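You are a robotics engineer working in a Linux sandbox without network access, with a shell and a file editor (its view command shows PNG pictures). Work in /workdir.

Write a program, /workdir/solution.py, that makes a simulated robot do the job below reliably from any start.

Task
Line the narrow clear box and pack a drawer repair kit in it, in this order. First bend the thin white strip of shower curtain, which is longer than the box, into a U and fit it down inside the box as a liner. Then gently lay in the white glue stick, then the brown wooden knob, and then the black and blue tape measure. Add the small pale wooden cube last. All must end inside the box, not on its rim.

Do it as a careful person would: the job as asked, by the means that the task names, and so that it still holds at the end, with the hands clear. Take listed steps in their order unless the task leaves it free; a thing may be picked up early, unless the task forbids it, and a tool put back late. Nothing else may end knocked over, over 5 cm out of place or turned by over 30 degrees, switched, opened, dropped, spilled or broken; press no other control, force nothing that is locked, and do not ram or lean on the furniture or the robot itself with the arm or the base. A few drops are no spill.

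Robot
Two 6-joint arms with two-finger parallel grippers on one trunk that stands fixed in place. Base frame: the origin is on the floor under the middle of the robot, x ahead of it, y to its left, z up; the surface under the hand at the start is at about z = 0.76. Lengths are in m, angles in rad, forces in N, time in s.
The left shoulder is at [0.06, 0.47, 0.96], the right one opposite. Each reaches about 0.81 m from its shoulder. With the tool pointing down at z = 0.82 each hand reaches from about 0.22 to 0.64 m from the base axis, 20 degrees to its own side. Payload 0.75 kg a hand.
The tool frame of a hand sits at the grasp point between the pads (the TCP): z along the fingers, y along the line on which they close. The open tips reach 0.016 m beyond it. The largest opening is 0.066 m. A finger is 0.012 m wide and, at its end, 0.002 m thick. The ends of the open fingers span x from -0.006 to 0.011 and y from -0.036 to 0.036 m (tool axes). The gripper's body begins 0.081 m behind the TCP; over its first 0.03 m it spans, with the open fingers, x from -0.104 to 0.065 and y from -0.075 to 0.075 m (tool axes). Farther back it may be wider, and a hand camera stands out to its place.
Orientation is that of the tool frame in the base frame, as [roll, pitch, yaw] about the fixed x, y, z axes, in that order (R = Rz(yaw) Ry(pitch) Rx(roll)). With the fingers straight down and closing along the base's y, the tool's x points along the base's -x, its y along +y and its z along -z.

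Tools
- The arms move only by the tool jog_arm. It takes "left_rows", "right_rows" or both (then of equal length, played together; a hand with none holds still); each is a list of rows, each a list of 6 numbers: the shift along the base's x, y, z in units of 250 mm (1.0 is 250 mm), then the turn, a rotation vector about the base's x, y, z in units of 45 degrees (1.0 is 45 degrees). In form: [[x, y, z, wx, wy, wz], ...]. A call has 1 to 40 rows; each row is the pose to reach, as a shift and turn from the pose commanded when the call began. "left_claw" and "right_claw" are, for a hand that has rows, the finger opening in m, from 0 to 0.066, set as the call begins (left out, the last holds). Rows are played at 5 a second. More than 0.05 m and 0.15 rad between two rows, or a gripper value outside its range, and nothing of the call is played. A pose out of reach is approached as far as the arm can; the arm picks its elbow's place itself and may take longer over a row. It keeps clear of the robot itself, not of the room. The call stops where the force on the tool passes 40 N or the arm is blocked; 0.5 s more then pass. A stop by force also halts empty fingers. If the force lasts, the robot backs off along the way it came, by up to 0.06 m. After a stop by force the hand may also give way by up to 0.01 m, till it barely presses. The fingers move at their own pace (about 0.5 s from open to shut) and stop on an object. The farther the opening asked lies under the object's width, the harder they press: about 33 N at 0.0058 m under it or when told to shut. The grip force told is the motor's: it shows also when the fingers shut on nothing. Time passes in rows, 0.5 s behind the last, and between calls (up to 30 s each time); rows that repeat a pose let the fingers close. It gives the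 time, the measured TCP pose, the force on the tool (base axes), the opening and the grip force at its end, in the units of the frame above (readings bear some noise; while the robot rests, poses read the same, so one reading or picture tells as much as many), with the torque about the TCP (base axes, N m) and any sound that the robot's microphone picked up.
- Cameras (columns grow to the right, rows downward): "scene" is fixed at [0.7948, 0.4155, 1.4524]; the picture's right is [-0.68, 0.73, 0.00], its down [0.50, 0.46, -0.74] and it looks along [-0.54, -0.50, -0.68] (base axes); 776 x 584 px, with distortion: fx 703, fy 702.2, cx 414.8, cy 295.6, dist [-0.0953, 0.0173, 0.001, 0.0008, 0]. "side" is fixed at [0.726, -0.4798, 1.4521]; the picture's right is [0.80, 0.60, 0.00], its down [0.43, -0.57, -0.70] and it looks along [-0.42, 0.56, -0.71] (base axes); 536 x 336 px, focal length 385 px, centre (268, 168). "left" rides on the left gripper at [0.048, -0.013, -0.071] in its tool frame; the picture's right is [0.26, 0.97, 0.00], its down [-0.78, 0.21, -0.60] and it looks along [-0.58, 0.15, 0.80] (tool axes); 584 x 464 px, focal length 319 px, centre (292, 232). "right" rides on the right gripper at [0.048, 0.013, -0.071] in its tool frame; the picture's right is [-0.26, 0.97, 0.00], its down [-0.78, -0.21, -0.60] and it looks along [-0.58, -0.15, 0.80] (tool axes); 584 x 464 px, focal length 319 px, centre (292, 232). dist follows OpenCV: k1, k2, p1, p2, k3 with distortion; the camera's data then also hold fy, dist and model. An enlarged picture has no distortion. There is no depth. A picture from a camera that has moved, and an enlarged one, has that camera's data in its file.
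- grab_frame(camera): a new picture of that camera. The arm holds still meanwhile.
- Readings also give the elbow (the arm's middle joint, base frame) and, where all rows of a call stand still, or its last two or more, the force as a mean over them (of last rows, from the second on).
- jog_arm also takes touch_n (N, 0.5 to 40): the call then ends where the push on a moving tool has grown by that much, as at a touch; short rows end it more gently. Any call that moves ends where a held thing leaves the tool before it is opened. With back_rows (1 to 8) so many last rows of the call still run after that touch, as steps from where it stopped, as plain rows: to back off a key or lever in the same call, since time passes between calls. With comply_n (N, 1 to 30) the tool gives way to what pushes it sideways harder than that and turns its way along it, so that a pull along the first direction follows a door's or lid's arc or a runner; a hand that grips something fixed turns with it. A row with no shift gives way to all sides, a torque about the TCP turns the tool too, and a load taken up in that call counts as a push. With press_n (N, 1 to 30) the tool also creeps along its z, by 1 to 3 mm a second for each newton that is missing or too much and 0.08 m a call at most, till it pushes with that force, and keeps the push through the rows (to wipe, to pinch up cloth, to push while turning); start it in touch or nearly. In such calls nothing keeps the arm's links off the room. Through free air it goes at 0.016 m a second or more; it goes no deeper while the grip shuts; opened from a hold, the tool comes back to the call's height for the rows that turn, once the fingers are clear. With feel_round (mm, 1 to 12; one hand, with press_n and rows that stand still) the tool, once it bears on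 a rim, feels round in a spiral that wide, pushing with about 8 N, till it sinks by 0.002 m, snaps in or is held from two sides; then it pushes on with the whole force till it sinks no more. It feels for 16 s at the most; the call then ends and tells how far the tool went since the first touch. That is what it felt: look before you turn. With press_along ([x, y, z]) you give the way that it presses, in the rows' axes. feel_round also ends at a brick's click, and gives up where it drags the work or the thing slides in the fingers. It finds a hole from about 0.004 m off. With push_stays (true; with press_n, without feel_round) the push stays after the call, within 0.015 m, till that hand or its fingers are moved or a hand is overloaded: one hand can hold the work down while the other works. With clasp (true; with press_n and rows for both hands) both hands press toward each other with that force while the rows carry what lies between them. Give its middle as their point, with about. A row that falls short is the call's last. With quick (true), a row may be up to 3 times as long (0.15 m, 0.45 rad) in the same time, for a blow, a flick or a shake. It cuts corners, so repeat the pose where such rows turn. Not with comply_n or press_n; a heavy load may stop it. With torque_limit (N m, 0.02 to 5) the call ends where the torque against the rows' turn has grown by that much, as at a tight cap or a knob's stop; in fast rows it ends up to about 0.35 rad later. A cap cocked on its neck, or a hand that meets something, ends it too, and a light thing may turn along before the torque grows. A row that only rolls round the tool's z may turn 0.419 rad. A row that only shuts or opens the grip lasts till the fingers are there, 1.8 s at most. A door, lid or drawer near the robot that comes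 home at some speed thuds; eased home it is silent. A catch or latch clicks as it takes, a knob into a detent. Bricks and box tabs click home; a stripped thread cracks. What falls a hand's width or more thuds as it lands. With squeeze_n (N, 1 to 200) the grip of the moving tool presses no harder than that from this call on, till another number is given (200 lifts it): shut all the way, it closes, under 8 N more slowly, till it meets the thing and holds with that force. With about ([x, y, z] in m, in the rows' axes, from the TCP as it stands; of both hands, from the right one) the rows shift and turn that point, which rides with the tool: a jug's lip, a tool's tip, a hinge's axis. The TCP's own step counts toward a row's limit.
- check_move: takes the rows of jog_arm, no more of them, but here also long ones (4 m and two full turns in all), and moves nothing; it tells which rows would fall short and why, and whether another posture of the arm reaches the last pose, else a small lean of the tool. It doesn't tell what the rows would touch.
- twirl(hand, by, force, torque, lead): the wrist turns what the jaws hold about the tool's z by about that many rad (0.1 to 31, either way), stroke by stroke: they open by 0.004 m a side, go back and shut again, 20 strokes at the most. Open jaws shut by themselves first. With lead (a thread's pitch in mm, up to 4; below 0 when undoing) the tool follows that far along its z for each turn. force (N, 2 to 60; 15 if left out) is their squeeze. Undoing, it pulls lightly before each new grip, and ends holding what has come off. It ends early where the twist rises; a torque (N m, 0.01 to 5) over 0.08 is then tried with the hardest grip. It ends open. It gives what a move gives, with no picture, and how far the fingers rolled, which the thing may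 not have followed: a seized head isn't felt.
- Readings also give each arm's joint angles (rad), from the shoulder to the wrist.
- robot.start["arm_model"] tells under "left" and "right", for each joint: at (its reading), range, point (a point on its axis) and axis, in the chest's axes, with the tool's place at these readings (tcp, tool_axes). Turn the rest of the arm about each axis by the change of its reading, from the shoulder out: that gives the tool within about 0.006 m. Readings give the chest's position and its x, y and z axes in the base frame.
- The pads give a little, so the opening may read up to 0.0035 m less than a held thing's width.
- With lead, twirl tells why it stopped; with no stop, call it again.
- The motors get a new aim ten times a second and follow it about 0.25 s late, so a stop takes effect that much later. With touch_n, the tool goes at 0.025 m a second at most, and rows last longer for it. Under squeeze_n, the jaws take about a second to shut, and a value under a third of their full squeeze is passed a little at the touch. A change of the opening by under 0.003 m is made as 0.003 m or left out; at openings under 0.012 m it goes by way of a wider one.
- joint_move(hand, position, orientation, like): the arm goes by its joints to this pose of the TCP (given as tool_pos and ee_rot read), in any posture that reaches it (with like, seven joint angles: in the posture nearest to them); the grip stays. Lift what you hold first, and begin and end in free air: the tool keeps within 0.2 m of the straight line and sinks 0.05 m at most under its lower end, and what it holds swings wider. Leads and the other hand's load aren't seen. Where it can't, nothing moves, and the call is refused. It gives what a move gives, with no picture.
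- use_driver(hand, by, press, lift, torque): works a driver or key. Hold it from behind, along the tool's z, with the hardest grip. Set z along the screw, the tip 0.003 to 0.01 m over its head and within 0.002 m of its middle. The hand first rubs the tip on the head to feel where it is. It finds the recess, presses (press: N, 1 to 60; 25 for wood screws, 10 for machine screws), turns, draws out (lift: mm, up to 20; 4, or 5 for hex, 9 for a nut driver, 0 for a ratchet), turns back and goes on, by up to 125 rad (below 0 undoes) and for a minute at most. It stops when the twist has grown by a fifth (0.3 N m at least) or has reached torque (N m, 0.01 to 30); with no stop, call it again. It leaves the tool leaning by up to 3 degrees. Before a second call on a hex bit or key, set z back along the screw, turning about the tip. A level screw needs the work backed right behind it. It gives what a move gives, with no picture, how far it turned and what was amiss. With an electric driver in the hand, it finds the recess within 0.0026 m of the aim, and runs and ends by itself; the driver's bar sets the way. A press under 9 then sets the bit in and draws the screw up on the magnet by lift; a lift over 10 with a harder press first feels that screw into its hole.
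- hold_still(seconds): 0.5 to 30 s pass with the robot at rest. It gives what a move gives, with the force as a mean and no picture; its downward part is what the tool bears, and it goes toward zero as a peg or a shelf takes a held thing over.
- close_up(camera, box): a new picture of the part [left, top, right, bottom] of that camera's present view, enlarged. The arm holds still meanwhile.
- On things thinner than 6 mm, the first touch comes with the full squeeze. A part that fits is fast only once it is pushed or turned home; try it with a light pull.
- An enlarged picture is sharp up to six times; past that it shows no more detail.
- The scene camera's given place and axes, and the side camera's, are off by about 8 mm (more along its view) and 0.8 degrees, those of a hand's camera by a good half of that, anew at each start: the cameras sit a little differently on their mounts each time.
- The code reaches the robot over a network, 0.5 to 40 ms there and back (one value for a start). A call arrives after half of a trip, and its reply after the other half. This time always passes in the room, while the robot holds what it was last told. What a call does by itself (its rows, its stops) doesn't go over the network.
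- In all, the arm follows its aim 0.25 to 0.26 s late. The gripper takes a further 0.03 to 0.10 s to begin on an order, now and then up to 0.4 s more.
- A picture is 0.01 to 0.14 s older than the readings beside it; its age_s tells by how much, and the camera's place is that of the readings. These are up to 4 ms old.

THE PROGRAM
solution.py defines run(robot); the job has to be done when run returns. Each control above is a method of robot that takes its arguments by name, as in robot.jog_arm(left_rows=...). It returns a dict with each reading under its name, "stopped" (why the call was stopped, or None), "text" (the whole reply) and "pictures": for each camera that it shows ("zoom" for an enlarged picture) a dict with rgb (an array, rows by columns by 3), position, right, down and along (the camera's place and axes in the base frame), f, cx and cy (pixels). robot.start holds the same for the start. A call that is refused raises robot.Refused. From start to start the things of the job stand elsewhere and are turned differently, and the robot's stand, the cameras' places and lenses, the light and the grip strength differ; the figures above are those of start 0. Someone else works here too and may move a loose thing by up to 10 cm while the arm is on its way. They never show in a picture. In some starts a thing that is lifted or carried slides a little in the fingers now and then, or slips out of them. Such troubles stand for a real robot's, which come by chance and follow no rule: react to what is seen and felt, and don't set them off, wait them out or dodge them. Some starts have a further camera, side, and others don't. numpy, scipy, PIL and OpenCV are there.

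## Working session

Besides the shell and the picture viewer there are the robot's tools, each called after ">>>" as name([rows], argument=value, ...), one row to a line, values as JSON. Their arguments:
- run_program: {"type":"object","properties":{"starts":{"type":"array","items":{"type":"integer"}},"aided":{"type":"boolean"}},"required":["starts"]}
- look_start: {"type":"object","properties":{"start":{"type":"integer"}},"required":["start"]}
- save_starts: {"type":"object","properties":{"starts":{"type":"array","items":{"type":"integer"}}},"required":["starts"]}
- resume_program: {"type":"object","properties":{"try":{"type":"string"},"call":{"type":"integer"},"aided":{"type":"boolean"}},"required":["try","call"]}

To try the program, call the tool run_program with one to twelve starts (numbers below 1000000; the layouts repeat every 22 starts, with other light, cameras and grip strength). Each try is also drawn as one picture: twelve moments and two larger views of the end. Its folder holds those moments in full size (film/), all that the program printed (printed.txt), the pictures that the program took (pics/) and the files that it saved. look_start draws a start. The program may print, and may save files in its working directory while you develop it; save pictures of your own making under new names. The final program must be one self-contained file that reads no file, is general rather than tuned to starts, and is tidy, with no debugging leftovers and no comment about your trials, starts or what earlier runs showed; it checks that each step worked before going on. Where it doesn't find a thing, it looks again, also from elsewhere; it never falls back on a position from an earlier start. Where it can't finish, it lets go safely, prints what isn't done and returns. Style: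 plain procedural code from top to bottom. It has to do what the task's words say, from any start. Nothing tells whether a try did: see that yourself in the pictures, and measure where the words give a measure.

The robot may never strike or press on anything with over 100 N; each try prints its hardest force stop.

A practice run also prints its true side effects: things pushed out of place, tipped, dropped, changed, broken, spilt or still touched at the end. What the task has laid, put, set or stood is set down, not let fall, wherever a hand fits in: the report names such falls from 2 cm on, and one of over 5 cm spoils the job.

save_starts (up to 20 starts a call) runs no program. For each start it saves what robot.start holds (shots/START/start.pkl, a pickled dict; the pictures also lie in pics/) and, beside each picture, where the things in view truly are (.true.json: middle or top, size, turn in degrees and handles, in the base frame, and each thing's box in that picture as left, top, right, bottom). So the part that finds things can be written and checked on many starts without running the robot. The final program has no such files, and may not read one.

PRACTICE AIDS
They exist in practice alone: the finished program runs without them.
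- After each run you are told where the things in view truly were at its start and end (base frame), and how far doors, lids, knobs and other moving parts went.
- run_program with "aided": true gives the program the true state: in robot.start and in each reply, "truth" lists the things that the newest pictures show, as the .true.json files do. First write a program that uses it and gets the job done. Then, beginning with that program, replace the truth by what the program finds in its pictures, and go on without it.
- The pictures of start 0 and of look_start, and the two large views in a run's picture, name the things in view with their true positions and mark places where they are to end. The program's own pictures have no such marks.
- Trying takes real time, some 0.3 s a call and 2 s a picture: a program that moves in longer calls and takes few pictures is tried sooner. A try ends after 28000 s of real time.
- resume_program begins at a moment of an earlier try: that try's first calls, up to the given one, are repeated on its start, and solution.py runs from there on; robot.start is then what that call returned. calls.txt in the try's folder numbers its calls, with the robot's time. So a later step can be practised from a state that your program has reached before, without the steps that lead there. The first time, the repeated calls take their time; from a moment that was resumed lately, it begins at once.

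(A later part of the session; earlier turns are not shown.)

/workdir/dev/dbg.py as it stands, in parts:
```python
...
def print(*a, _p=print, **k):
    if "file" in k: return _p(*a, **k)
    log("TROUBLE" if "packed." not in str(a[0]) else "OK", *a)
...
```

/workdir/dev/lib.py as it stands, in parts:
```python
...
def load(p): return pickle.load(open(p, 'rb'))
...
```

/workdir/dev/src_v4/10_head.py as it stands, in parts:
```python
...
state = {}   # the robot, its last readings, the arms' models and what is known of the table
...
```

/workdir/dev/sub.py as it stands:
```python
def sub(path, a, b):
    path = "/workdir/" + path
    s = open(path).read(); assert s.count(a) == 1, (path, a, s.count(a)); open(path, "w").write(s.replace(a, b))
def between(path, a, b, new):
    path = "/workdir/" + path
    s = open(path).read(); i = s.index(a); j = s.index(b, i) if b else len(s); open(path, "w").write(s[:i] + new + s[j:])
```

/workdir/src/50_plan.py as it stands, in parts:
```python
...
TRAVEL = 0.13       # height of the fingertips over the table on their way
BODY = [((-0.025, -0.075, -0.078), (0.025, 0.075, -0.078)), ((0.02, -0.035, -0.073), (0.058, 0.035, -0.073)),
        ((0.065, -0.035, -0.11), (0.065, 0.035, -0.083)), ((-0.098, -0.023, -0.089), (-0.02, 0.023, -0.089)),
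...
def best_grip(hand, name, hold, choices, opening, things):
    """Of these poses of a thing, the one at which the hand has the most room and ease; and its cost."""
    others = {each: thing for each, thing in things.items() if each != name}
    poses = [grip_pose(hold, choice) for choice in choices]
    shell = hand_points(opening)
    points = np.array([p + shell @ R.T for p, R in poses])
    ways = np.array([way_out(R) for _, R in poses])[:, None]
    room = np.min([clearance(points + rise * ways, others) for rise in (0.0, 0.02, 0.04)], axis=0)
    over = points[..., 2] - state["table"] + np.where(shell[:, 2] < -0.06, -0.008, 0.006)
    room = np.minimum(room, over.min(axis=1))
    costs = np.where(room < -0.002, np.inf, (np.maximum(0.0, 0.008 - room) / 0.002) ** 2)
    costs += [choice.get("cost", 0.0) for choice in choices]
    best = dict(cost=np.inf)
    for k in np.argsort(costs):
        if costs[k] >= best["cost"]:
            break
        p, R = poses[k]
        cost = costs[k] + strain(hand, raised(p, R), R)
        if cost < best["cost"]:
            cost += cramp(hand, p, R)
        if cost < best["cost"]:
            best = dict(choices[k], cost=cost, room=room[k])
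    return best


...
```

View /workdir/runs/052_start149/film.png

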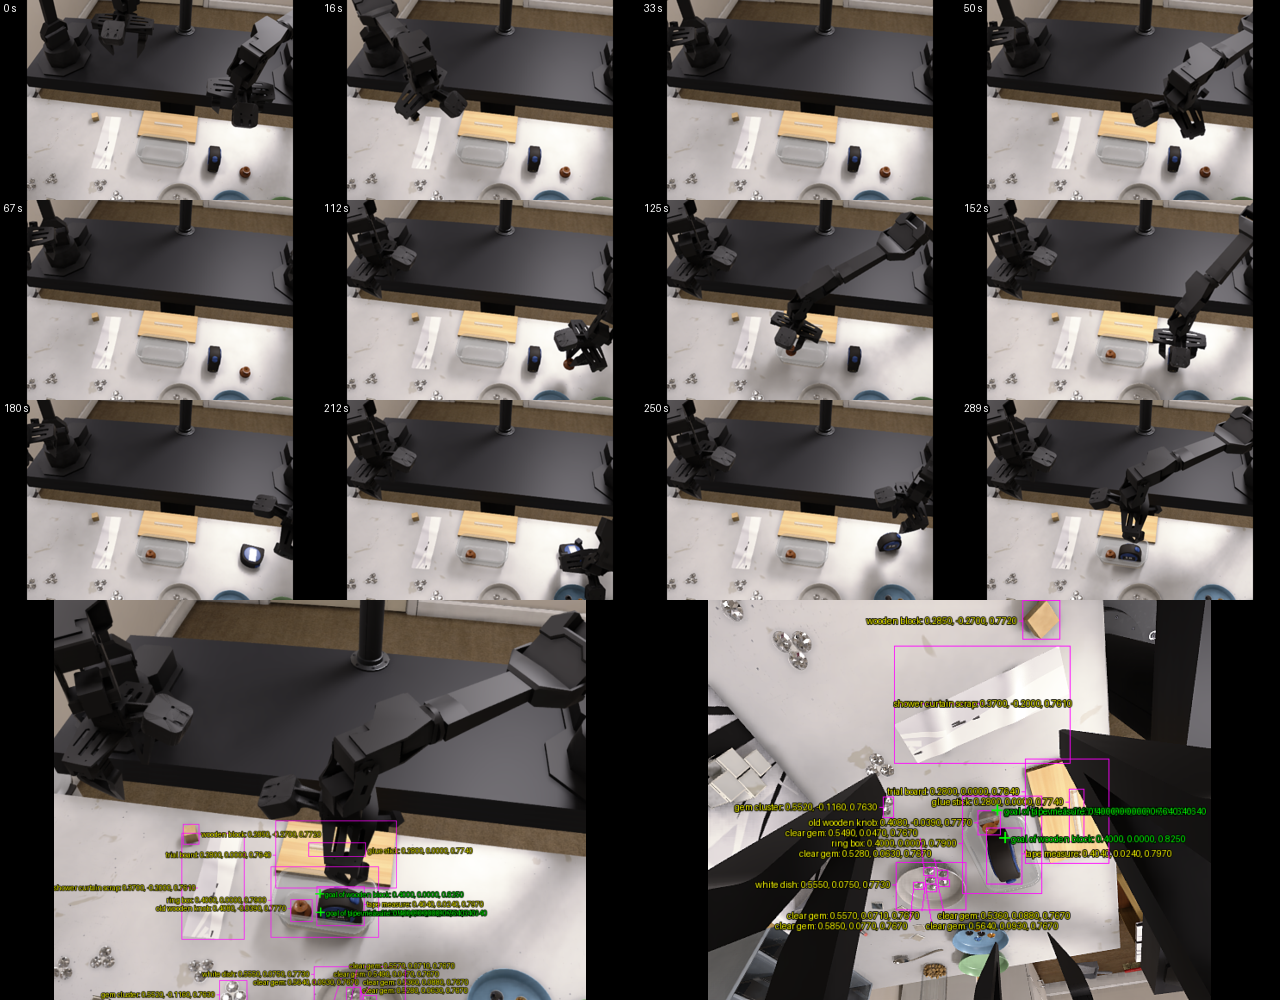

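```bash
cd /workdir/dev; python3 - <<'E'
import pickle,glob
for r in ('052_start149','051_start149','051_start143','051_start146'):
  print(r)
  for f in sorted(glob.glob('/workdir/runs/%s/v*.pkl'%r))[:16]:
    v=pickle.load(open(f,'rb')); T=v['truth']
    print('  ',v['id'],v['call'],v['cur'],T.get('blue dish',{}).get('centre'),T.get('blue dish',{}).get('size'),T.get('white dish',{}).get('centre'))
E
sed -n 1,75p ../runs/052_start149/log.txt | grep -v fit | cut -c1-130
```

```text
052_start149
   1 78 knob [0.555, 0.225, 0.773] [0.128, 0.125, 0.025] None
   2 90 knob None None [0.555, 0.075, 0.773]
   3 92 knob None None [0.555, 0.075, 0.773]
   4 110 knob None None [0.555, 0.075, 0.773]
   5 112 knob None None [0.555, 0.075, 0.773]
   6 119 tape [0.555, 0.225, 0.773] [0.128, 0.125, 0.025] [0.555, 0.075, 0.773]
   7 138 tape [0.555, 0.225, 0.773] [0.128, 0.125, 0.025] None
   8 141 tape [0.555, 0.225, 0.773] [0.128, 0.125, 0.025] None
   9 144 tape [0.555, 0.225, 0.773] [0.128, 0.125, 0.025] None
   10 147 tape [0.555, 0.225, 0.773] [0.128, 0.125, 0.025] None
   11 152 tape [0.555, 0.225, 0.773] [0.128, 0.125, 0.025] None
   12 172 tape [0.528, 0.29, 0.773] [0.128, 0.125, 0.025] None
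   13 175 tape [0.528, 0.29, 0.773] [0.128, 0.125, 0.025] None
   14 178 tape [0.528, 0.29, 0.773] [0.128, 0.125, 0.025] None
   15 181 tape [0.528, 0.29, 0.773] [0.128, 0.125, 0.025] None
   16 187 tape [0.528, 0.29, 0.773] [0.128, 0.125, 0.025] None
051_start149
   1 78 knob [0.555, 0.225, 0.773] [0.128, 0.125, 0.025] None
   2 90 knob None None [0.555, 0.075, 0.773]
   3 92 knob None None [0.555, 0.075, 0.773]
   4 112 knob None None [0.555, 0.075, 0.773]
   5 114 knob None None [0.555, 0.075, 0.773]
   6 120 tape [0.555, 0.225, 0.773] [0.128, 0.125, 0.025] [0.555, 0.075, 0.773]
   7 141 tape [0.555, 0.225, 0.773] [0.128, 0.125, 0.025] None
   8 144 tape [0.555, 0.225, 0.773] [0.128, 0.125, 0.025] None
   9 147 tape [0.555, 0.225, 0.773] [0.128, 0.125, 0.025] None
   10 150 tape [0.555, 0.225, 0.773] [0.128, 0.125, 0.025] None
   11 155 tape [0.555, 0.225, 0.773] [0.128, 0.125, 0.025] None
   12 186 tape [0.554, 0.235, 0.773] [0.128, 0.125, 0.025] None
   13 189 tape [0.554, 0.235, 0.773] [0.128, 0.125, 0.025] None
   14 192 tape [0.554, 0.235, 0.773] [0.128, 0.125, 0.025] None
   15 195 tape [0.554, 0.235, 0.773] [0.128, 0.125, 0.025] None
   16 200 tape [0.554, 0.235, 0.773] [0.128, 0.125, 0.025] None
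051_start143
   1 79 knob [0.555, 0.225, 0.773] [0.128, 0.125, 0.025] None
   2 82 knob [0.555, 0.225, 0.773] [0.128, 0.125, 0.025] None
   3 87 knob [0.555, 0.225, 0.773] [0.128, 0.125, 0.025] None
   4 90 knob [0.555, 0.225, 0.773] [0.128, 0.125, 0.025] None
   5 93 knob [0.555, 0.225, 0.773] [0.128, 0.125, 0.025] None
   6 99 knob [0.555, 0.225, 0.773] [0.128, 0.125, 0.025] None
   7 110 knob None None [0.555, 0.075, 0.773]
   8 112 knob None None [0.555, 0.075, 0.773]
   9 136 knob None None [0.555, 0.075, 0.773]
   10 138 knob None None [0.555, 0.075, 0.773]
   11 142 tape [0.555, 0.225, 0.773] [0.128, 0.125, 0.025] None
   12 163 tape [0.555, 0.225, 0.773] [0.128, 0.125, 0.025] None
   13 166 tape [0.555, 0.225, 0.773] [0.128, 0.125, 0.025] None
   14 169 tape [0.555, 0.225, 0.773] [0.128, 0.125, 0.025] None
   15 172 tape [0.555, 0.225, 0.773] [0.128, 0.125, 0.025] None
   16 177 tape [0.555, 0.225, 0.773] [0.128, 0.125, 0.025] None
051_start146
   1 80 knob [0.555, 0.275, 0.773] [0.128, 0.125, 0.025] None
   2 91 knob None None [0.555, 0.125, 0.773]
   3 93 knob None None [0.555, 0.125, 0.773]
   4 112 knob None None [0.555, 0.125, 0.773]
   5 114 knob None None [0.555, 0.125, 0.773]
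   6 118 tape [0.555, 0.275, 0.773] [0.128, 0.125, 0.025] None
   7 136 tape [0.555, 0.275, 0.773] [0.128, 0.125, 0.025] None
   8 139 tape [0.555, 0.275, 0.773] [0.128, 0.125, 0.025] None
   9 142 tape [0.555, 0.275, 0.773] [0.128, 0.125, 0.025] None
   10 145 tape [0.555, 0.275, 0.773] [0.128, 0.125, 0.025] None
   11 151 tape [0.555, 0.275, 0.773] [0.128, 0.125, 0.025] None
   12 172 tape [0.543, 0.272, 0.773] [0.128, 0.125, 0.025] None
   13 175 tape [0.543, 0.272, 0.773] [0.128, 0.125, 0.025] None
   14 178 tape [0.543, 0.272, 0.773] [0.128, 0.125, 0.025] None
   15 181 tape [0.543, 0.272, 0.773] [0.128, 0.125, 0.025] None
   16 188 tape [0.543, 0.272, 0.773] [0.128, 0.125, 0.025] None
find box 24 (array([ 0.3966, -0.0022,  0.76  ]), np.float64(89.9), np.float64(0.95), np.float64(10.0))
find strip 24 (array([ 0.366, -0.202,  0.76 ]), np.float64(4.2), np.float64(0.78), np.float64(8.5))
find stick 24 (array([ 0.2762, -0.0022,  0.769 ]), np.float64(90.2), np.float64(0.82), np.float64(8.2))
find knob 24 (array([0.4167, 0.2629, 0.76  ]), np.float64(171.9), np.float64(0.83), np.float64(11.0))
find tape 24 (array([0.3916, 0.1607, 0.76  ]), np.float64(1.3), np.float64(0.61), np.float64(9.3))
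find cube 24 (array([ 0.2815, -0.2723,  0.76  ]), np.float64(24.7), np.float64(0.86), np.float64(7.4))
PACK knob #73
TAKE ('knob', 'left', 'lean 0.30', 'cost 1.2 room 0.0120 0.0078', (-1, 1)) #73
  move r [ 0.366 -0.275  0.254] err [-3.5 -1.8 -4.6] 1.0 F [-12.  -8.  -5.] gap 0.0659 #74 
  move l [0.418 0.26  0.13 ] err [-5.1  1.4 -3.8] 1.1 F [ 2. -1.  6.] gap 0.0429 #75 
  move l [0.418 0.26  0.042] err [-1.   0.5 -0. ] 0.4 F [ 4. -1.  6.] gap 0.0429 #76 
  look 1 l  box [0.4, 0.0, 0.79] y-90.0 t0 knob [0.421, 0.265, 0.773] y-40.0 t0
  move l [0.419 0.26  0.042] err [ 0.3 -0.5 -0. ] 0.3 F [-10.   5.   4.] gap 0.0429 #80 
  move l [0.419 0.26  0.023] err [-0.7 -1.  -0.2] 0.7 F [ 3. -2.  7.] gap 0.0429 #82 
  move l [0.419 0.26  0.017] err [ 0.7  0.9 -0.1] 0.5 F [ 4. -0.  7.] gap 0.0429 #83 
  grip l 0.0000 gap 0.0207 #84
PUT ('knob',) #84
  move l [0.419 0.261 0.075] err [-1.  -0.3 -2.5] 0.5 F [ -0.   0. -10.] gap 0.0207 #85 
  move l [0.419 0.261 0.13 ] err [ 1.3 -0.4 -0.5] 0.2 F [ -1.   0. -11.] gap 0.0207 #86 
  move l [ 0.406 -0.033  0.13 ] err [  1.1   2.6 -10.9] 2.7 F [-13.  23.  -2.] gap 0.0207 #87 
  move l [ 0.406 -0.033  0.092] err [ 0.6 -0.9 -2.5] 0.5 F [ 16. -26.  -3.] gap 0.0207 #88 
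  look 2 r  box [0.4, 0.0, 0.79] y-90.0 t0 knob [0.407, -0.031, 0.847] y13.0 t7
  look 3 l  box [0.4, 0.0, 0.79] y-90.0 t0 knob [0.407, -0.031, 0.847] y13.0 t7
  move l [ 0.407 -0.033  0.092] err [-0.9  0.1 -0.9] 0.2 F [-1.  1. -9.] gap 0.0207 #93 
LOWER room 0.0079 #93
  move l [ 0.406 -0.036  0.063] err [-0.8  2.2 -0.7] 0.3 F [ 3. -4.  6.] gap 0.0207 #94 
  move l [ 0.406 -0.036  0.063] err [ 1.   0.6 -0. ] 0.1 F [-14.  23.   0.] gap 0.0207 #96 
  move l [ 0.405 -0.038  0.05 ] err [ 0.2 -0.5  1.9] 0.5 F [ 3. -5.  5.] gap 0.0207 #97 
  move l [ 0.405 -0.038  0.05 ] err [-0.4  0.4  0.4] 0.3 F [-15.  23.   2.] gap 0.0207 #98 
  move l [ 0.405 -0.039  0.039] err [0.1 0.8 0.1] 0.3 F [-12.  21.   2.] gap 0.0207 #99 
  move l [ 0.405 -0.039  0.039] err [-0.4 -0.1  0.2] 0.2 F [-9. 17. -2.] gap 0.0207 #101 
  move l [ 0.405 -0.04   0.03 ] err [ 0.2 -1.   3.3] 0.4 F [ 4. -4.  5.] gap 0.0207 #102 
  move l [ 0.405 -0.04   0.03 ] err [-0.5  0.2  0.6] 0.2 F [ 3. -7.  5.] gap 0.0207 #103 
  move l [ 0.405 -0.041  0.023] err [1.  0.3 1.5] 0.3 F [-10.  18.   3.] gap 0.0207 #104 
  grip l 0.0277 gap 0.0277 #105
  move l [ 0.407 -0.032  0.097] err [ 2.8 -3.   1.4] 0.3 F [ -1.   2. -10.] gap 0.0277 #106 
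INSPECT  #106
  move l [ 0.41  -0.035  0.13 ] err [ 1.1 -0.7  0.2] 0.2 F [ -1.   0. -10.] gap 0.0277 #107 
  move l [0.396 0.042 0.154] err [-0.1 -2.  14.3] 2.2 F [-19.  25.  -8.] gap 0.0659 #108 
  look 4 l  box [0.4, 0.0, 0.79] y-90.0 t0 knob [0.408, -0.039, 0.777] y13.0 t0
  look 5 r  box [0.4, 0.0, 0.79] y-90.0 t0 knob [0.408, -0.039, 0.777] y13.0 t0
TAKE ('tape', 'left', 'lean 0.15', 'cost 9.5 room 0.0120 0.0019', (-1, 1)) #112
  move l [0.394 0.161 0.13 ] err [-1.8 -0.5 -2.6] 1.8 F [ 13. -16.  -1.] gap 0.0562 #113 
  move l [0.394 0.161 0.082] err [ 0.2 -0.4  1.8] 0.2 F [ 4. -5. -8.] gap 0.0562 #117 
  look 6 l  box [0.4, 0.0, 0.79] y-90.0 t0 tape [0.395, 0.163, 0.793] y1.0 t1
  move l [0.396 0.162 0.082] err [-0.5  0.2  1.2] 0.2 F [ 4. -5.  3.] gap 0.0562 #120 
  move l [0.396 0.162 0.034] err [-0.7  0.9 -0.5] 0.3 F [ 1. -3.  6.] gap 0.0562 #121 
  move l [0.396 0.162 0.028] err [ 0.2  1.2 -0. ] 0.2 F [-6.  7.  5.] gap 0.0562 #122 
  grip l 0.0000 gap 0.0316 #123
  move l [0.396 0.162 0.075] err [-1.   0.2 -5.3] 0.8 F [ -1.   0. -12.] gap 0.0316 #124 
  move l [0.396 0.162 0.13 ] err [ 1.5 -1.5  0.2] 0.3 F [  0.   1. -13.] gap 0.0316 #125 
  move l [0.341 0.291 0.13 ] err [ 2.5 -1.3  6.9] 2.6 F [ 1. -2.  2.] gap 0.0316 #126 
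  move l [0.341 0.291 0.067] err [-0.8  0.2 -1.4] 0.2 F [-16.   9.   0.] gap 0.0316 #128 
  move l [0.341 0.291 0.037] err [-0.2  0.   0.1] 0.2 F [-10.   5.   2.] gap 0.0316 #129 
  grip l 0.0660 gap 0.0655 #130
  move l [0.374 0.282 0.073] err [ 0.8 -1.5  0.3] 0.4 F [-18.   8.   2.] gap 0.0655 #131 
SEARCH tape #131
  move r [ 0.293 -0.361  0.285] err [ 0.5 -1.9  6.2] 1.1 F [13.  6.  5.] gap 0.0659 #132 
  move l [0.375 0.28  0.13 ] err [ 1.5 -0.2 -3.1] 0.3 F [-2.  2. -8.] gap 0.0655 #133 
  move l [0.411 0.339 0.184] err [1.1 1.  1.6] 1.0 F [17. -8.  2.] gap 0.0655 #136 
  look 7 l  box [0.4, 0.0, 0.79] y-90.0 t0 tape [0.367, 0.285, 0.776] y82.0 t90
  move l [0.358 0.386 0.184] err [ 1.1 -1.4  2.4] 0.8 F [14. -6.  1.] gap 0.0655 #139 
  look 8 l  box [0.4, 0.0, 0.79] y-90.0 t0 tape [0.367, 0.285, 0.776] y82.0 t90
```

```bash
cd /workdir; python3 - <<'E'
import sys; sys.path.insert(0,'dev')
from sub import *
sub('src/50_plan.py','''    over = points[..., 2] - state["table"] + np.where(shell[:, 2] < -0.06, -0.008, 0.006)
''','''    over = points[..., 2] - state["table"] + np.where(shell[:, 2] < -0.06, -CLUTTER, 0.006)
''')
sub('src/50_plan.py','''BODY = [(''','''CLUTTER = 0.032     # the hand's body stays higher than this, clear of the dishes and whatever else lies about
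BODY = [(''')
E
cd dev; cat t32.py; cat vv.py; export OMP_NUM_THREADS=1; python3 t35.py 0 | tail -1;  python3 vv.py 2 tape 0 052_start153:7 052_start153:8 052_start153:9 052_start153:10
```

```text
from vv import *
d='/workdir/runs/043_start98'
for ks in ((24,25,26,27),(30,31,32,33),(60,61,62,63)):
  V=[getv(d,k) for k in ks]; c=np.array(V[0]['truth']['tape measure']['centre']); print(c)
  for lie in (np.eye(3),FALLEN['tape']):
    for p,R in candidates('tape',V,c[:2]-0.13,c[:2]+0.13,state['table'],lie):
      f=fit('tape',V,p,R); print(lie[2,2].round(),middle('tape',dict(p=p,R=R)),round(np.degrees(np.arctan2(R[1,0],R[0,0]))),middle('tape',f),round(np.degrees(np.arctan2(f['R'][1,0],f['R'][0,0]))),'%.2f %.1f'%(f['clear'],f['seen']),f['sides'])
from lib import *
def getv(d,k):
    v=load('%s/v%03d.pkl'%(d,k)); free=np.unpackbits(v['free'])[:464*584].reshape(464,584).astype(np.float32)
    if 'table' not in state or state.get('dir')!=d: state.update(load(d+'/state.pkl')); state['dir']=d
    state['things']=v['things']; prepare(v); v['free']=free; return v
def show(v,names=(),stretch=False,things=None):
    im=v['rgb'][...,::-1].copy()
    if stretch: im=cv2.cvtColor((128+stretch*cue(v,'strip')).clip(0,255).astype(np.uint8),cv2.COLOR_GRAY2BGR)
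    for n in names:
        t=(things or v['things'])[n]
        for q in project(v,silhouette(v,t['p']+SHAPES[n]@t['R'].T,40)[0]): cv2.circle(im,tuple(np.round(q).clip(-999,9999).astype(int).tolist()),1,(0,0,255),-1)
    return im
if __name__=='__main__':
    ims=[]
    for a in sys.argv[4:]:
        d,k=a.split(':'); v=getv('/workdir/runs/'+d,int(k)); ims.append(show(v,[n for n in sys.argv[2].split(',') if n],int(sys.argv[3])))
    mont(ims,'/tmp/m.png',int(sys.argv[1]),500 if int(sys.argv[1])<4 else 390)
35 40 7.5833210945129395
```

View /tmp/m.png

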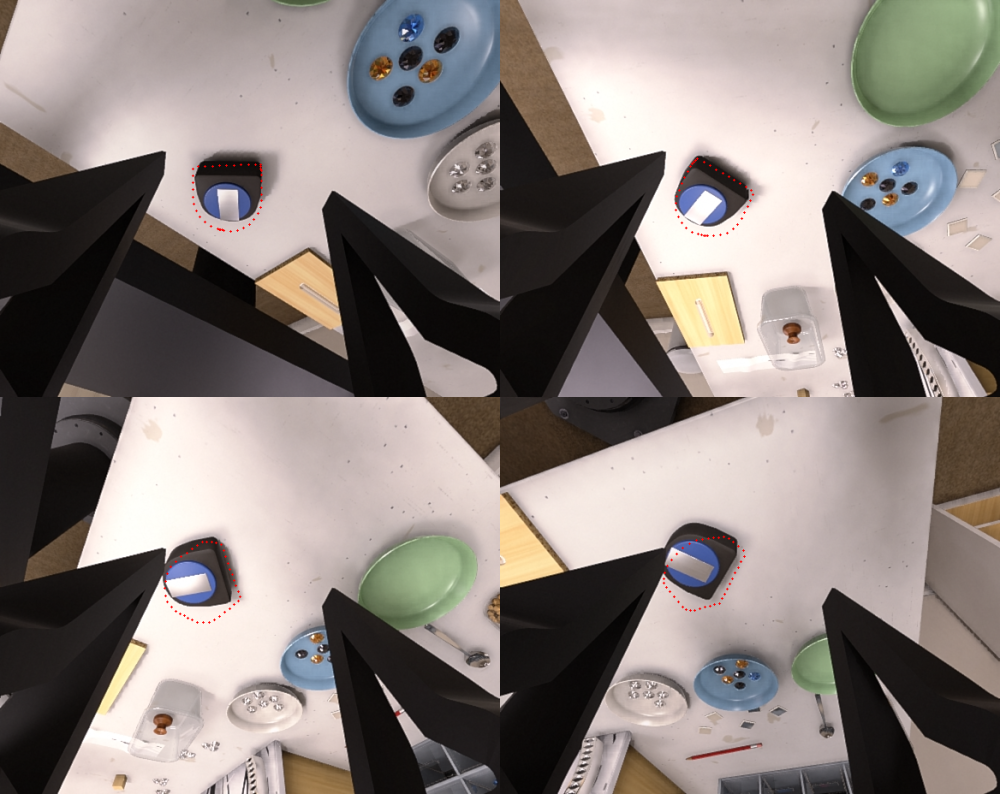

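```bash
cd /workdir; wc -l src/*.py; cat src/10_head.py; cat dev/t32.py; cat dev/mk.sh
```

```text
   45 src/10_head.py
  143 src/20_arm.py
  173 src/30_cal.py
  239 src/40_see.py
  209 src/50_plan.py
  160 src/60_track.py
  217 src/70_liner.py
  216 src/80_pack.py
 1402 total
import itertools

import cv2
import numpy as np
from scipy import ndimage, optimize
from scipy.spatial import ConvexHull
from scipy.spatial.transform import Rotation

HANDS = ("right", "left")
SIDE = {"right": -1.0, "left": 1.0}
UP = np.array([0.0, 0.0, 1.0])
DOWN = np.diag([-1.0, 1.0, -1.0])         # fingers straight down, closing along the base's y
OPEN = 0.066
TIP = np.array([0.0032, 0.0, 0.016])      # middle of the fingertips in the tool frame
JOINTS = [0, 1, 3, 4, 5, 6]               # the readings hold a dummy third joint
FRICTION = np.array([2.5, 8.0, 6.0, 2.0, 3.5, 2.5]) * 1e-3    # rad that a joint trails its command
STRAIN = np.array([0.0, 0.028, 0.0, 0.0, 0.0, 0.0])            # and so much more for each metre of reach

state = {}   # the robot, its last readings, the arms' models and what is known of the table


class Trouble(Exception):
    """A step that could not be done."""


def turn(vector):
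    return Rotation.from_rotvec(vector).as_matrix()


def turn_of(matrix):
    return Rotation.from_matrix(matrix).as_rotvec()


def unit(v):
    return v / np.linalg.norm(v, axis=-1, keepdims=True)


def heading(yaw):
    return np.array([np.cos(yaw), np.sin(yaw), 0.0])


def upright(matrix):
    u, _, v = np.linalg.svd(matrix)
    return u @ v

from vv import *
d='/workdir/runs/043_start98'
for ks in ((24,25,26,27),(30,31,32,33),(60,61,62,63)):
  V=[getv(d,k) for k in ks]; c=np.array(V[0]['truth']['tape measure']['centre']); print(c)
  for lie in (np.eye(3),FALLEN['tape']):
    for p,R in candidates('tape',V,c[:2]-0.13,c[:2]+0.13,state['table'],lie):
      f=fit('tape',V,p,R); print(lie[2,2].round(),middle('tape',dict(p=p,R=R)),round(np.degrees(np.arctan2(R[1,0],R[0,0]))),middle('tape',f),round(np.degrees(np.arctan2(f['R'][1,0],f['R'][0,0]))),'%.2f %.1f'%(f['clear'],f['seen']),f['sides'])
#!/bin/bash
cd /workdir; cat src/[0-9]*.py dev/dbg.py "$@" > solution.py; python3 -m py_compile solution.py
```

```bash
cd /workdir; cat src/20*.py src/30*.py
```

```text
# ---------------------------------------------------------------- arms

def make_arm(start, hand):
    """The arm's geometry, with no joint offsets or camera shift known yet."""
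    model, chest = start["arm_model"][hand], np.array(start["chest position"])
    return dict(at=np.array(model["at"])[JOINTS], point=np.array(model["point"])[JOINTS] + chest,
                axis=unit(np.array(model["axis"])[JOINTS]), range=np.array(model["range"])[JOINTS],
                tcp=np.array(model["tcp"]) + chest, axes=upright(np.array(model["tool_axes"]).T),
                error=np.zeros(12), play=np.zeros(6))


def forward(arm, q):
    """Place, axes and Jacobian of the tool at these joint angles."""
    R, shift, axes, points = np.eye(3), np.zeros(3), [], []
    for step, point, axis in zip(turn(arm["axis"] * (q - arm["at"])[:, None]), arm["point"], arm["axis"]):
        axes.append(R @ axis)
        points.append(R @ point + shift)
        shift, R = shift + R @ (point - step @ point), R @ step
    p, axes = R @ arm["tcp"] + shift, np.array(axes)
    return p, R @ arm["axes"], np.vstack([np.cross(axes, p - np.array(points)).T, axes.T])


def inverse(arm, p, R, q):
    """Joint angles near q that give this pose, or None."""
    for _ in range(40):
        at, axes, J = forward(arm, q)
        miss = np.r_[p - at, turn_of(R @ axes.T)]
        if np.abs(miss).max() < 2e-5:
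            return q
        step = np.linalg.solve(J.T @ J + 1e-5 * np.eye(6), J.T @ miss)
        q = q + step * min(1.0, 0.4 / np.abs(step).max())
        q[2] = max(q[2], 0.1)
    return None


def read_joints(hand):
    """The joint angles as the motors read them, refined by the finer reading of the tool's pose."""
    reply = state["reply"]
    q = np.array(reply[hand + "_joint angles"])[JOINTS]
    R = Rotation.from_euler("xyz", reply[hand + "_ee_rot"]).as_matrix()
    at, axes, J = forward(state[hand], q)
    miss = np.r_[(np.array(reply[hand + "_tool_pos"]) - at) * 10, turn_of(R @ axes.T)]
    J = J * np.array([10, 10, 10, 1, 1, 1])[:, None]
    return q + np.linalg.solve(J.T @ J + np.eye(6), J.T @ miss)


def tool_pose(hand):
    """Where the tool truly is."""
    return forward(state[hand], read_joints(hand) + state[hand]["error"][:6])[:2]


def gap(hand):
    return state["reply"][hand + "_finger_gap"]


def posture(hand, p, R, near=None, elbow=0.5):
    """The readings that put the tool truly at this pose, or None where that is at the edge of the arm's reach."""
    arm = state[hand]
    if near is None:
        out = p - arm["point"][0]
        yaw = np.arctan2(R[1, 1], R[0, 1]) - np.pi / 2
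        swing = -SIDE[hand] * np.arctan2(out[1], out[0])
        roll = swing + SIDE[hand] * yaw
        near = np.array([swing, 0.3, 1.4, 0.0, 1.4, np.arctan2(np.sin(roll), np.cos(roll))])
    q = inverse(arm, p, R, near + arm["error"][:6])
    if q is None:
        return None
    q = q - arm["error"][:6]
    inside = np.all(q > arm["range"][:, 0] + 0.08) and np.all(q < arm["range"][:, 1] - 0.08)
    return q if inside and q[2] > elbow else None


def play(hand, path, claw=None, pressing=False, **options):
    """Run through these joint readings, each joint led by as much as its friction makes it trail."""
    arm = state[hand]
    for first in range(0, len(path), 22):      # so few that no call turns the tool half round
        q = before = read_joints(hand)
        origin, axes, _ = forward(arm, q + arm["play"])
        lead, rows = arm["play"], [np.zeros(6)]
        for target in path[first:first + 22]:
            most = FRICTION + STRAIN * np.linalg.norm((forward(arm, target)[0] - arm["point"][0])[:2])
            lead = np.clip(lead + 8 * (target - q), -most, most)
            q = target
            p, R, _ = forward(arm, q + lead)
            row = np.r_[p - origin, turn_of(R @ axes.T)]
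            step = row - rows[-1]
            parts = int(max(np.linalg.norm(step[:3]) / 0.048, np.linalg.norm(step[3:]) / 0.145)) + 1
            rows += [row - step * k / parts for k in range(parts - 1, -1, -1)]
        call = {hand + "_rows": (np.array(rows[1:41]) / np.repeat([0.25, np.pi / 4], 3)).tolist(), **options}
        if claw is not None:
            call[hand + "_claw"] = float(claw)
        reply = state["reply"] = state["robot"].jog_arm(**call)
        now = read_joints(hand)
        if reply["stopped"] or "approached as far" in reply["text"]:
            arm["play"] = np.zeros(6)
            return reply["stopped"] or "out of reach"
        arm["play"] = q + lead - now
        if not pressing:
            arm["play"] = np.where(np.abs(now - before) > 0.004, lead, np.clip(arm["play"], -most, most))
    return None


def line(hand, poses, step):
    """Joint readings along straight lines through these poses, by the joints where a line leaves the reach."""
    q, (p0, R0), path = read_joints(hand), tool_pose(hand), []
    for p1, R1 in poses:
        w = turn_of(R1 @ R0.T)
        count = int(max(np.linalg.norm(p1 - p0) / step, np.linalg.norm(w) / (4 * step))) + 1
        part = [q]
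        for k in np.arange(1, count + 1) / count:
            part.append(posture(hand, p0 + k * (p1 - p0), turn(k * w) @ R0, part[-1], elbow=0.4))
            if part[-1] is None or np.abs(part[-1] - part[-2]).max() > 0.5:
                end = posture(hand, p1, R1, elbow=0.4)
                if end is None:
                    raise Trouble("a place is out of the %s arm's reach" % hand)
                part = list(np.linspace(q, end, max(count, int(np.abs(end - q).max() / 0.08) + 1) + 1))
                break
        path += part[1:]
        q, p0, R0 = path[-1], p1, R1
    return path


def move(hand, p, R, step=0.03, within=None, **options):
    """Move straight to a pose and, if asked, correct it till it is that near. Returns why it stopped, or None."""
    stopped = play(hand, line(hand, [(p, R)], step), **options)
    before = np.inf
    for _ in range(4 if within else 0):
        at, axes = tool_pose(hand)
        miss = max(np.linalg.norm(p - at), 0.1 * np.linalg.norm(turn_of(R @ axes.T)))
        if stopped or miss < within or at[2] - p[2] > max(0.003, 0.7 * before):     # something holds it up
            break
        stopped, before = play(hand, line(hand, [(p, R)], step)), miss
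    return stopped


def grip(hand, opening, rows=3, **options):
    """Set the fingers while the arm keeps its command."""
    call = {hand + "_rows": [[0.0] * 6] * rows, hand + "_claw": min(float(opening), OPEN)}
    before = read_joints(hand)
    state["reply"] = state["robot"].jog_arm(**call, **options)
    state[hand]["play"] = state[hand]["play"] + before - read_joints(hand)


# ---------------------------------------------------------------- cameras

def camera_axes(picture):
    return upright(np.array([picture["right"], picture["down"], picture["along"]]).T)


def place_camera(view, error):
    """True place and axes of a hand's camera, given the joint offsets and the camera's shift on its mount."""
    p, R, _ = forward(state[view["hand"]], view["q"] + error[:6])
    return p + R @ (view["mount"] + error[6:9]), R @ turn(error[9:]) @ view["mount_axes"]


def take_picture(hand):
    """A picture of the hand's camera, with the camera's true pose."""
    robot = state["robot"]
    state["reply"] = robot.hold_still(seconds=0.5)
    picture = robot.grab_frame(camera=hand)["pictures"][hand]
    q = read_joints(hand)
    p, R, _ = forward(state[hand], q)
    view = dict(hand=hand, q=q, gap=gap(hand), rgb=np.asarray(picture["rgb"]), f=picture["f"],
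                centre=np.array([picture["cx"], picture["cy"]]) - 0.5,
                mount=(np.array(picture["position"]) - p) @ R, mount_axes=R.T @ camera_axes(picture))
    view["C"], view["R"] = place_camera(view, state[hand]["error"])
    return view


def project(view, points):
    local = (points - view["C"]) @ view["R"]
    return local[..., :2] / np.maximum(local[..., 2:], 1e-3) * view["f"] + view["centre"]


def sight(view, pixels):
    """The directions of these pixels in the camera's own axes."""
    flat = (pixels - view["centre"]) / view["f"]
    return unit(np.concatenate([flat, np.ones_like(flat[..., :1])], axis=-1))


def back_project(view, pixels, height):
    ray = sight(view, pixels) @ view["R"].T
    return view["C"] + ray * (height - view["C"][2]) / np.minimum(ray[..., 2:], -1e-3)


def find_fingertips(views):
    """The open fingers' outline in a hand's pictures, and the pixel in the middle of each fingertip's edge."""
    bright = np.percentile([view["rgb"].max(axis=2) for view in views], 75, axis=0).astype(np.float32)
    level = 0.5 * (np.percentile(bright, 5) + np.percentile(bright, 70))
    fine = cv2.resize(bright, None, fx=4, fy=4, interpolation=cv2.INTER_CUBIC) < level
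    edges = []
    for outline in cv2.findContours(fine.astype(np.uint8), cv2.RETR_EXTERNAL, cv2.CHAIN_APPROX_NONE)[0]:
        corners = (cv2.approxPolyDP(outline, 5, True)[:, 0] + 0.5) / 4 - 0.5
        edges += zip(corners, np.roll(corners, 1, axis=0))
    edges = np.array(edges)
    ends = back_project(dict(views[0], C=views[0]["mount"] * [1, 1, -1], R=views[0]["mount_axes"] * [[1], [1], [-1]]),
                        edges, -TIP[2])[..., :2]
    tips = []
    for side in (-1, 1):
        miss = (np.linalg.norm(np.abs(ends[:, 0] - ends[:, 1]) - [0.01, 0], axis=1)
                + 0.25 * np.linalg.norm(ends.mean(axis=1) - [TIP[0], side * OPEN / 2], axis=1))
        if miss.min() < 0.006:
            tips.append((TIP + [0, side * views[0]["gap"] / 2, 0], edges[miss.argmin()].mean(axis=0)))
    return bright < level, tips


def find_features(view, fingers):
    free = cv2.dilate(fingers.astype(np.uint8), np.ones((11, 11), np.uint8)) == 0
    sift = cv2.SIFT_create(1000, contrastThreshold=0.008, edgeThreshold=8, enable_precise_upscale=True)
    points, words = sift.detectAndCompute(cv2.cvtColor(view["rgb"], cv2.COLOR_RGB2GRAY), free.astype(np.uint8))
    if len(points) < 2:
        return np.eye(3), np.eye(3, 128, dtype=np.float32), np.ones(3)
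    return (sight(view, np.array([point.pt for point in points])), np.sqrt(words / words.sum(axis=1, keepdims=True)),
            np.array([max(1.0, point.size / 4) for point in points]))


def match_features(views, features, slack):
    """Like features of two pictures whose rays meet, to within slack (rad), at about the table's level."""
    matches = []
    for a, b in itertools.combinations(range(len(views)), 2):
        base = views[b]["C"] - views[a]["C"]
        if np.linalg.norm(base) < 0.02:
            continue
        likeness = features[a][1] @ features[b][1].T
        i, j = np.arange(len(likeness)), likeness.argmax(axis=1)
        best, mutual = likeness[i, j], likeness.argmax(axis=0)[j] == i
        likeness[i, j] = 0
        keep = mutual & (1 - best < 0.7 * (1 - likeness.max(axis=1)))
        i, j = i[keep], j[keep]
        ray_a, ray_b = features[a][0][i] @ views[a]["R"].T, features[b][0][j] @ views[b]["R"].T
        point, miss = meet(views[a]["C"], ray_a, views[b]["C"], ray_b)
        keep = (np.abs(miss) < slack) & (np.abs(point[:, 2] - 0.8) < 0.1 + 2 * slack)
        if keep.sum() >= 5:
            matches += [(a, b, *features[a][0][k], *features[b][0][m], max(features[a][2][k], features[b][2][m]))
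                        for k, m in zip(i[keep], j[keep])]
    return np.array(matches).reshape(-1, 9)


def meet(from_a, ray_a, from_b, ray_b):
    """Where pairs of rays come nearest, and the angle by which they miss each other."""
    base, normal = from_b - from_a, np.cross(ray_a, ray_b)
    reach = (np.cross(base, ray_b) * normal).sum(axis=1) / ((normal ** 2).sum(axis=1) + 1e-12)
    lever = np.hypot(np.linalg.norm(np.cross(base, ray_a), axis=1), np.linalg.norm(np.cross(base, ray_b), axis=1))
    return from_a + reach[:, None] * ray_a, (normal * base).sum(axis=1) / (lever + 1e-9)


def calibrate(views):
    """Fit both arms' joint offsets and camera mounts so that the pictures agree; then measure the table's level."""
    spread = np.tile([0.02, 0.01, 0.01, 0.05, 0.05, 0.08] + [0.005] * 3 + [0.01] * 3, 2)
    sample, fingers, tips = {}, {}, {}
    for hand in HANDS:
        own = [view for view in views if view["hand"] == hand]
        sample[hand] = own[0]
        fingers[hand], tips[hand] = find_fingertips(own)
    features = [find_features(view, fingers[view["hand"]]) for view in views]

    def crossings(errors, matches):
        for view in views:
            view["C"], view["R"] = place_camera(view, errors.reshape(2, 12)[HANDS.index(view["hand"])])
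        C, R = np.array([view["C"] for view in views]), np.array([view["R"] for view in views])
        a, b = matches[:, :2].T.astype(int)
        return meet(C[a], np.einsum("nij,nj->ni", R[a], matches[:, 2:5]),
                    C[b], np.einsum("nij,nj->ni", R[b], matches[:, 5:8]))

    def misses(errors, matches, scale):
        miss = crossings(errors, matches)[1] * views[0]["f"] / matches[:, 8] / scale
        parts = [np.sign(miss) * np.sqrt(np.log1p(miss ** 2)), errors / spread]
        for hand, error in zip(HANDS, errors.reshape(2, 12)):
            own = dict(sample[hand], C=sample[hand]["mount"] + error[6:9], R=turn(error[9:]) @ sample[hand]["mount_axes"])
            parts += [project(own, tip) - pixel for tip, pixel in tips[hand]]
        return np.concatenate(parts)

    errors = np.concatenate([state[hand]["error"] for hand in HANDS])
    for slack, scales in ((0.1, (8, 3, 1)), (0.01, (0.7,))):
        matches = match_features(views, features, slack)
        if len(matches) < 100:
            return False
        for scale in scales:
            errors = optimize.least_squares(misses, errors, x_scale=spread, args=(matches, scale), max_nfev=12).x
        points, miss = crossings(errors, matches)
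    for hand, error in zip(HANDS, errors.reshape(2, 12)):
        state[hand]["error"] = error
    good = np.abs(miss) * views[0]["f"] < 0.7
    levels = np.arange(0.74, 0.78, 0.0002)
    counts = np.exp(-0.5 * ((points[good & (points[:, 0] < 0.6), 2] - levels[:, None]) / 0.001) ** 2).sum(axis=1)
    state["table"] = levels[(counts == ndimage.maximum_filter(counts, 21)) & (counts >= 0.7 * counts.max())][0]
    return good.sum() > 300


SURVEY = [   # for the right hand, mirrored for the left: x, y, z, lean sideways, lean forward, yaw
    (0.30, -0.12, 1.08, 0.0, 0.0, 0.0), (0.27, -0.04, 1.04, 0.15, 0.15, 0.15), (0.33, -0.02, 0.97, 0.45, -0.1, -0.2),
    (0.36, -0.06, 0.94, 0.3, -0.45, 0.1), (0.38, -0.10, 0.98, 0.0, 0.1, 0.7), (0.40, -0.16, 1.00, -0.2, 0.2, 1.2),
    (0.35, -0.22, 0.95, -0.3, 0.3, 0.5), (0.30, -0.24, 1.02, 0.1, 0.35, 0.0), (0.40, -0.22, 0.94, 0.4, 0.2, -0.5),
    (0.42, -0.28, 1.02, 0.1, 0.1, -1.0), (0.32, -0.34, 1.00, -0.1, -0.1, -0.3), (0.30, -0.36, 1.06, 0.0, 0.25, 0.3)]


def survey_pose(hand, x, y, z, sideways, ahead, yaw):
    mirror = -SIDE[hand]
    return np.array([x, mirror * y, z]), turn([mirror * sideways, 0, 0]) @ turn([0, ahead, 0]) @ turn(mirror * yaw * UP) @ DOWN


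def park(hand):
    move(hand, *survey_pose(hand, *SURVEY[-1]))


def survey():
    """Look over the table from many sides with each hand in turn."""
    views = []
    park("left")
    for hand in HANDS:
        for stop in SURVEY:
            move(hand, *survey_pose(hand, *stop), claw=OPEN)
            views.append(take_picture(hand))
    return views
```

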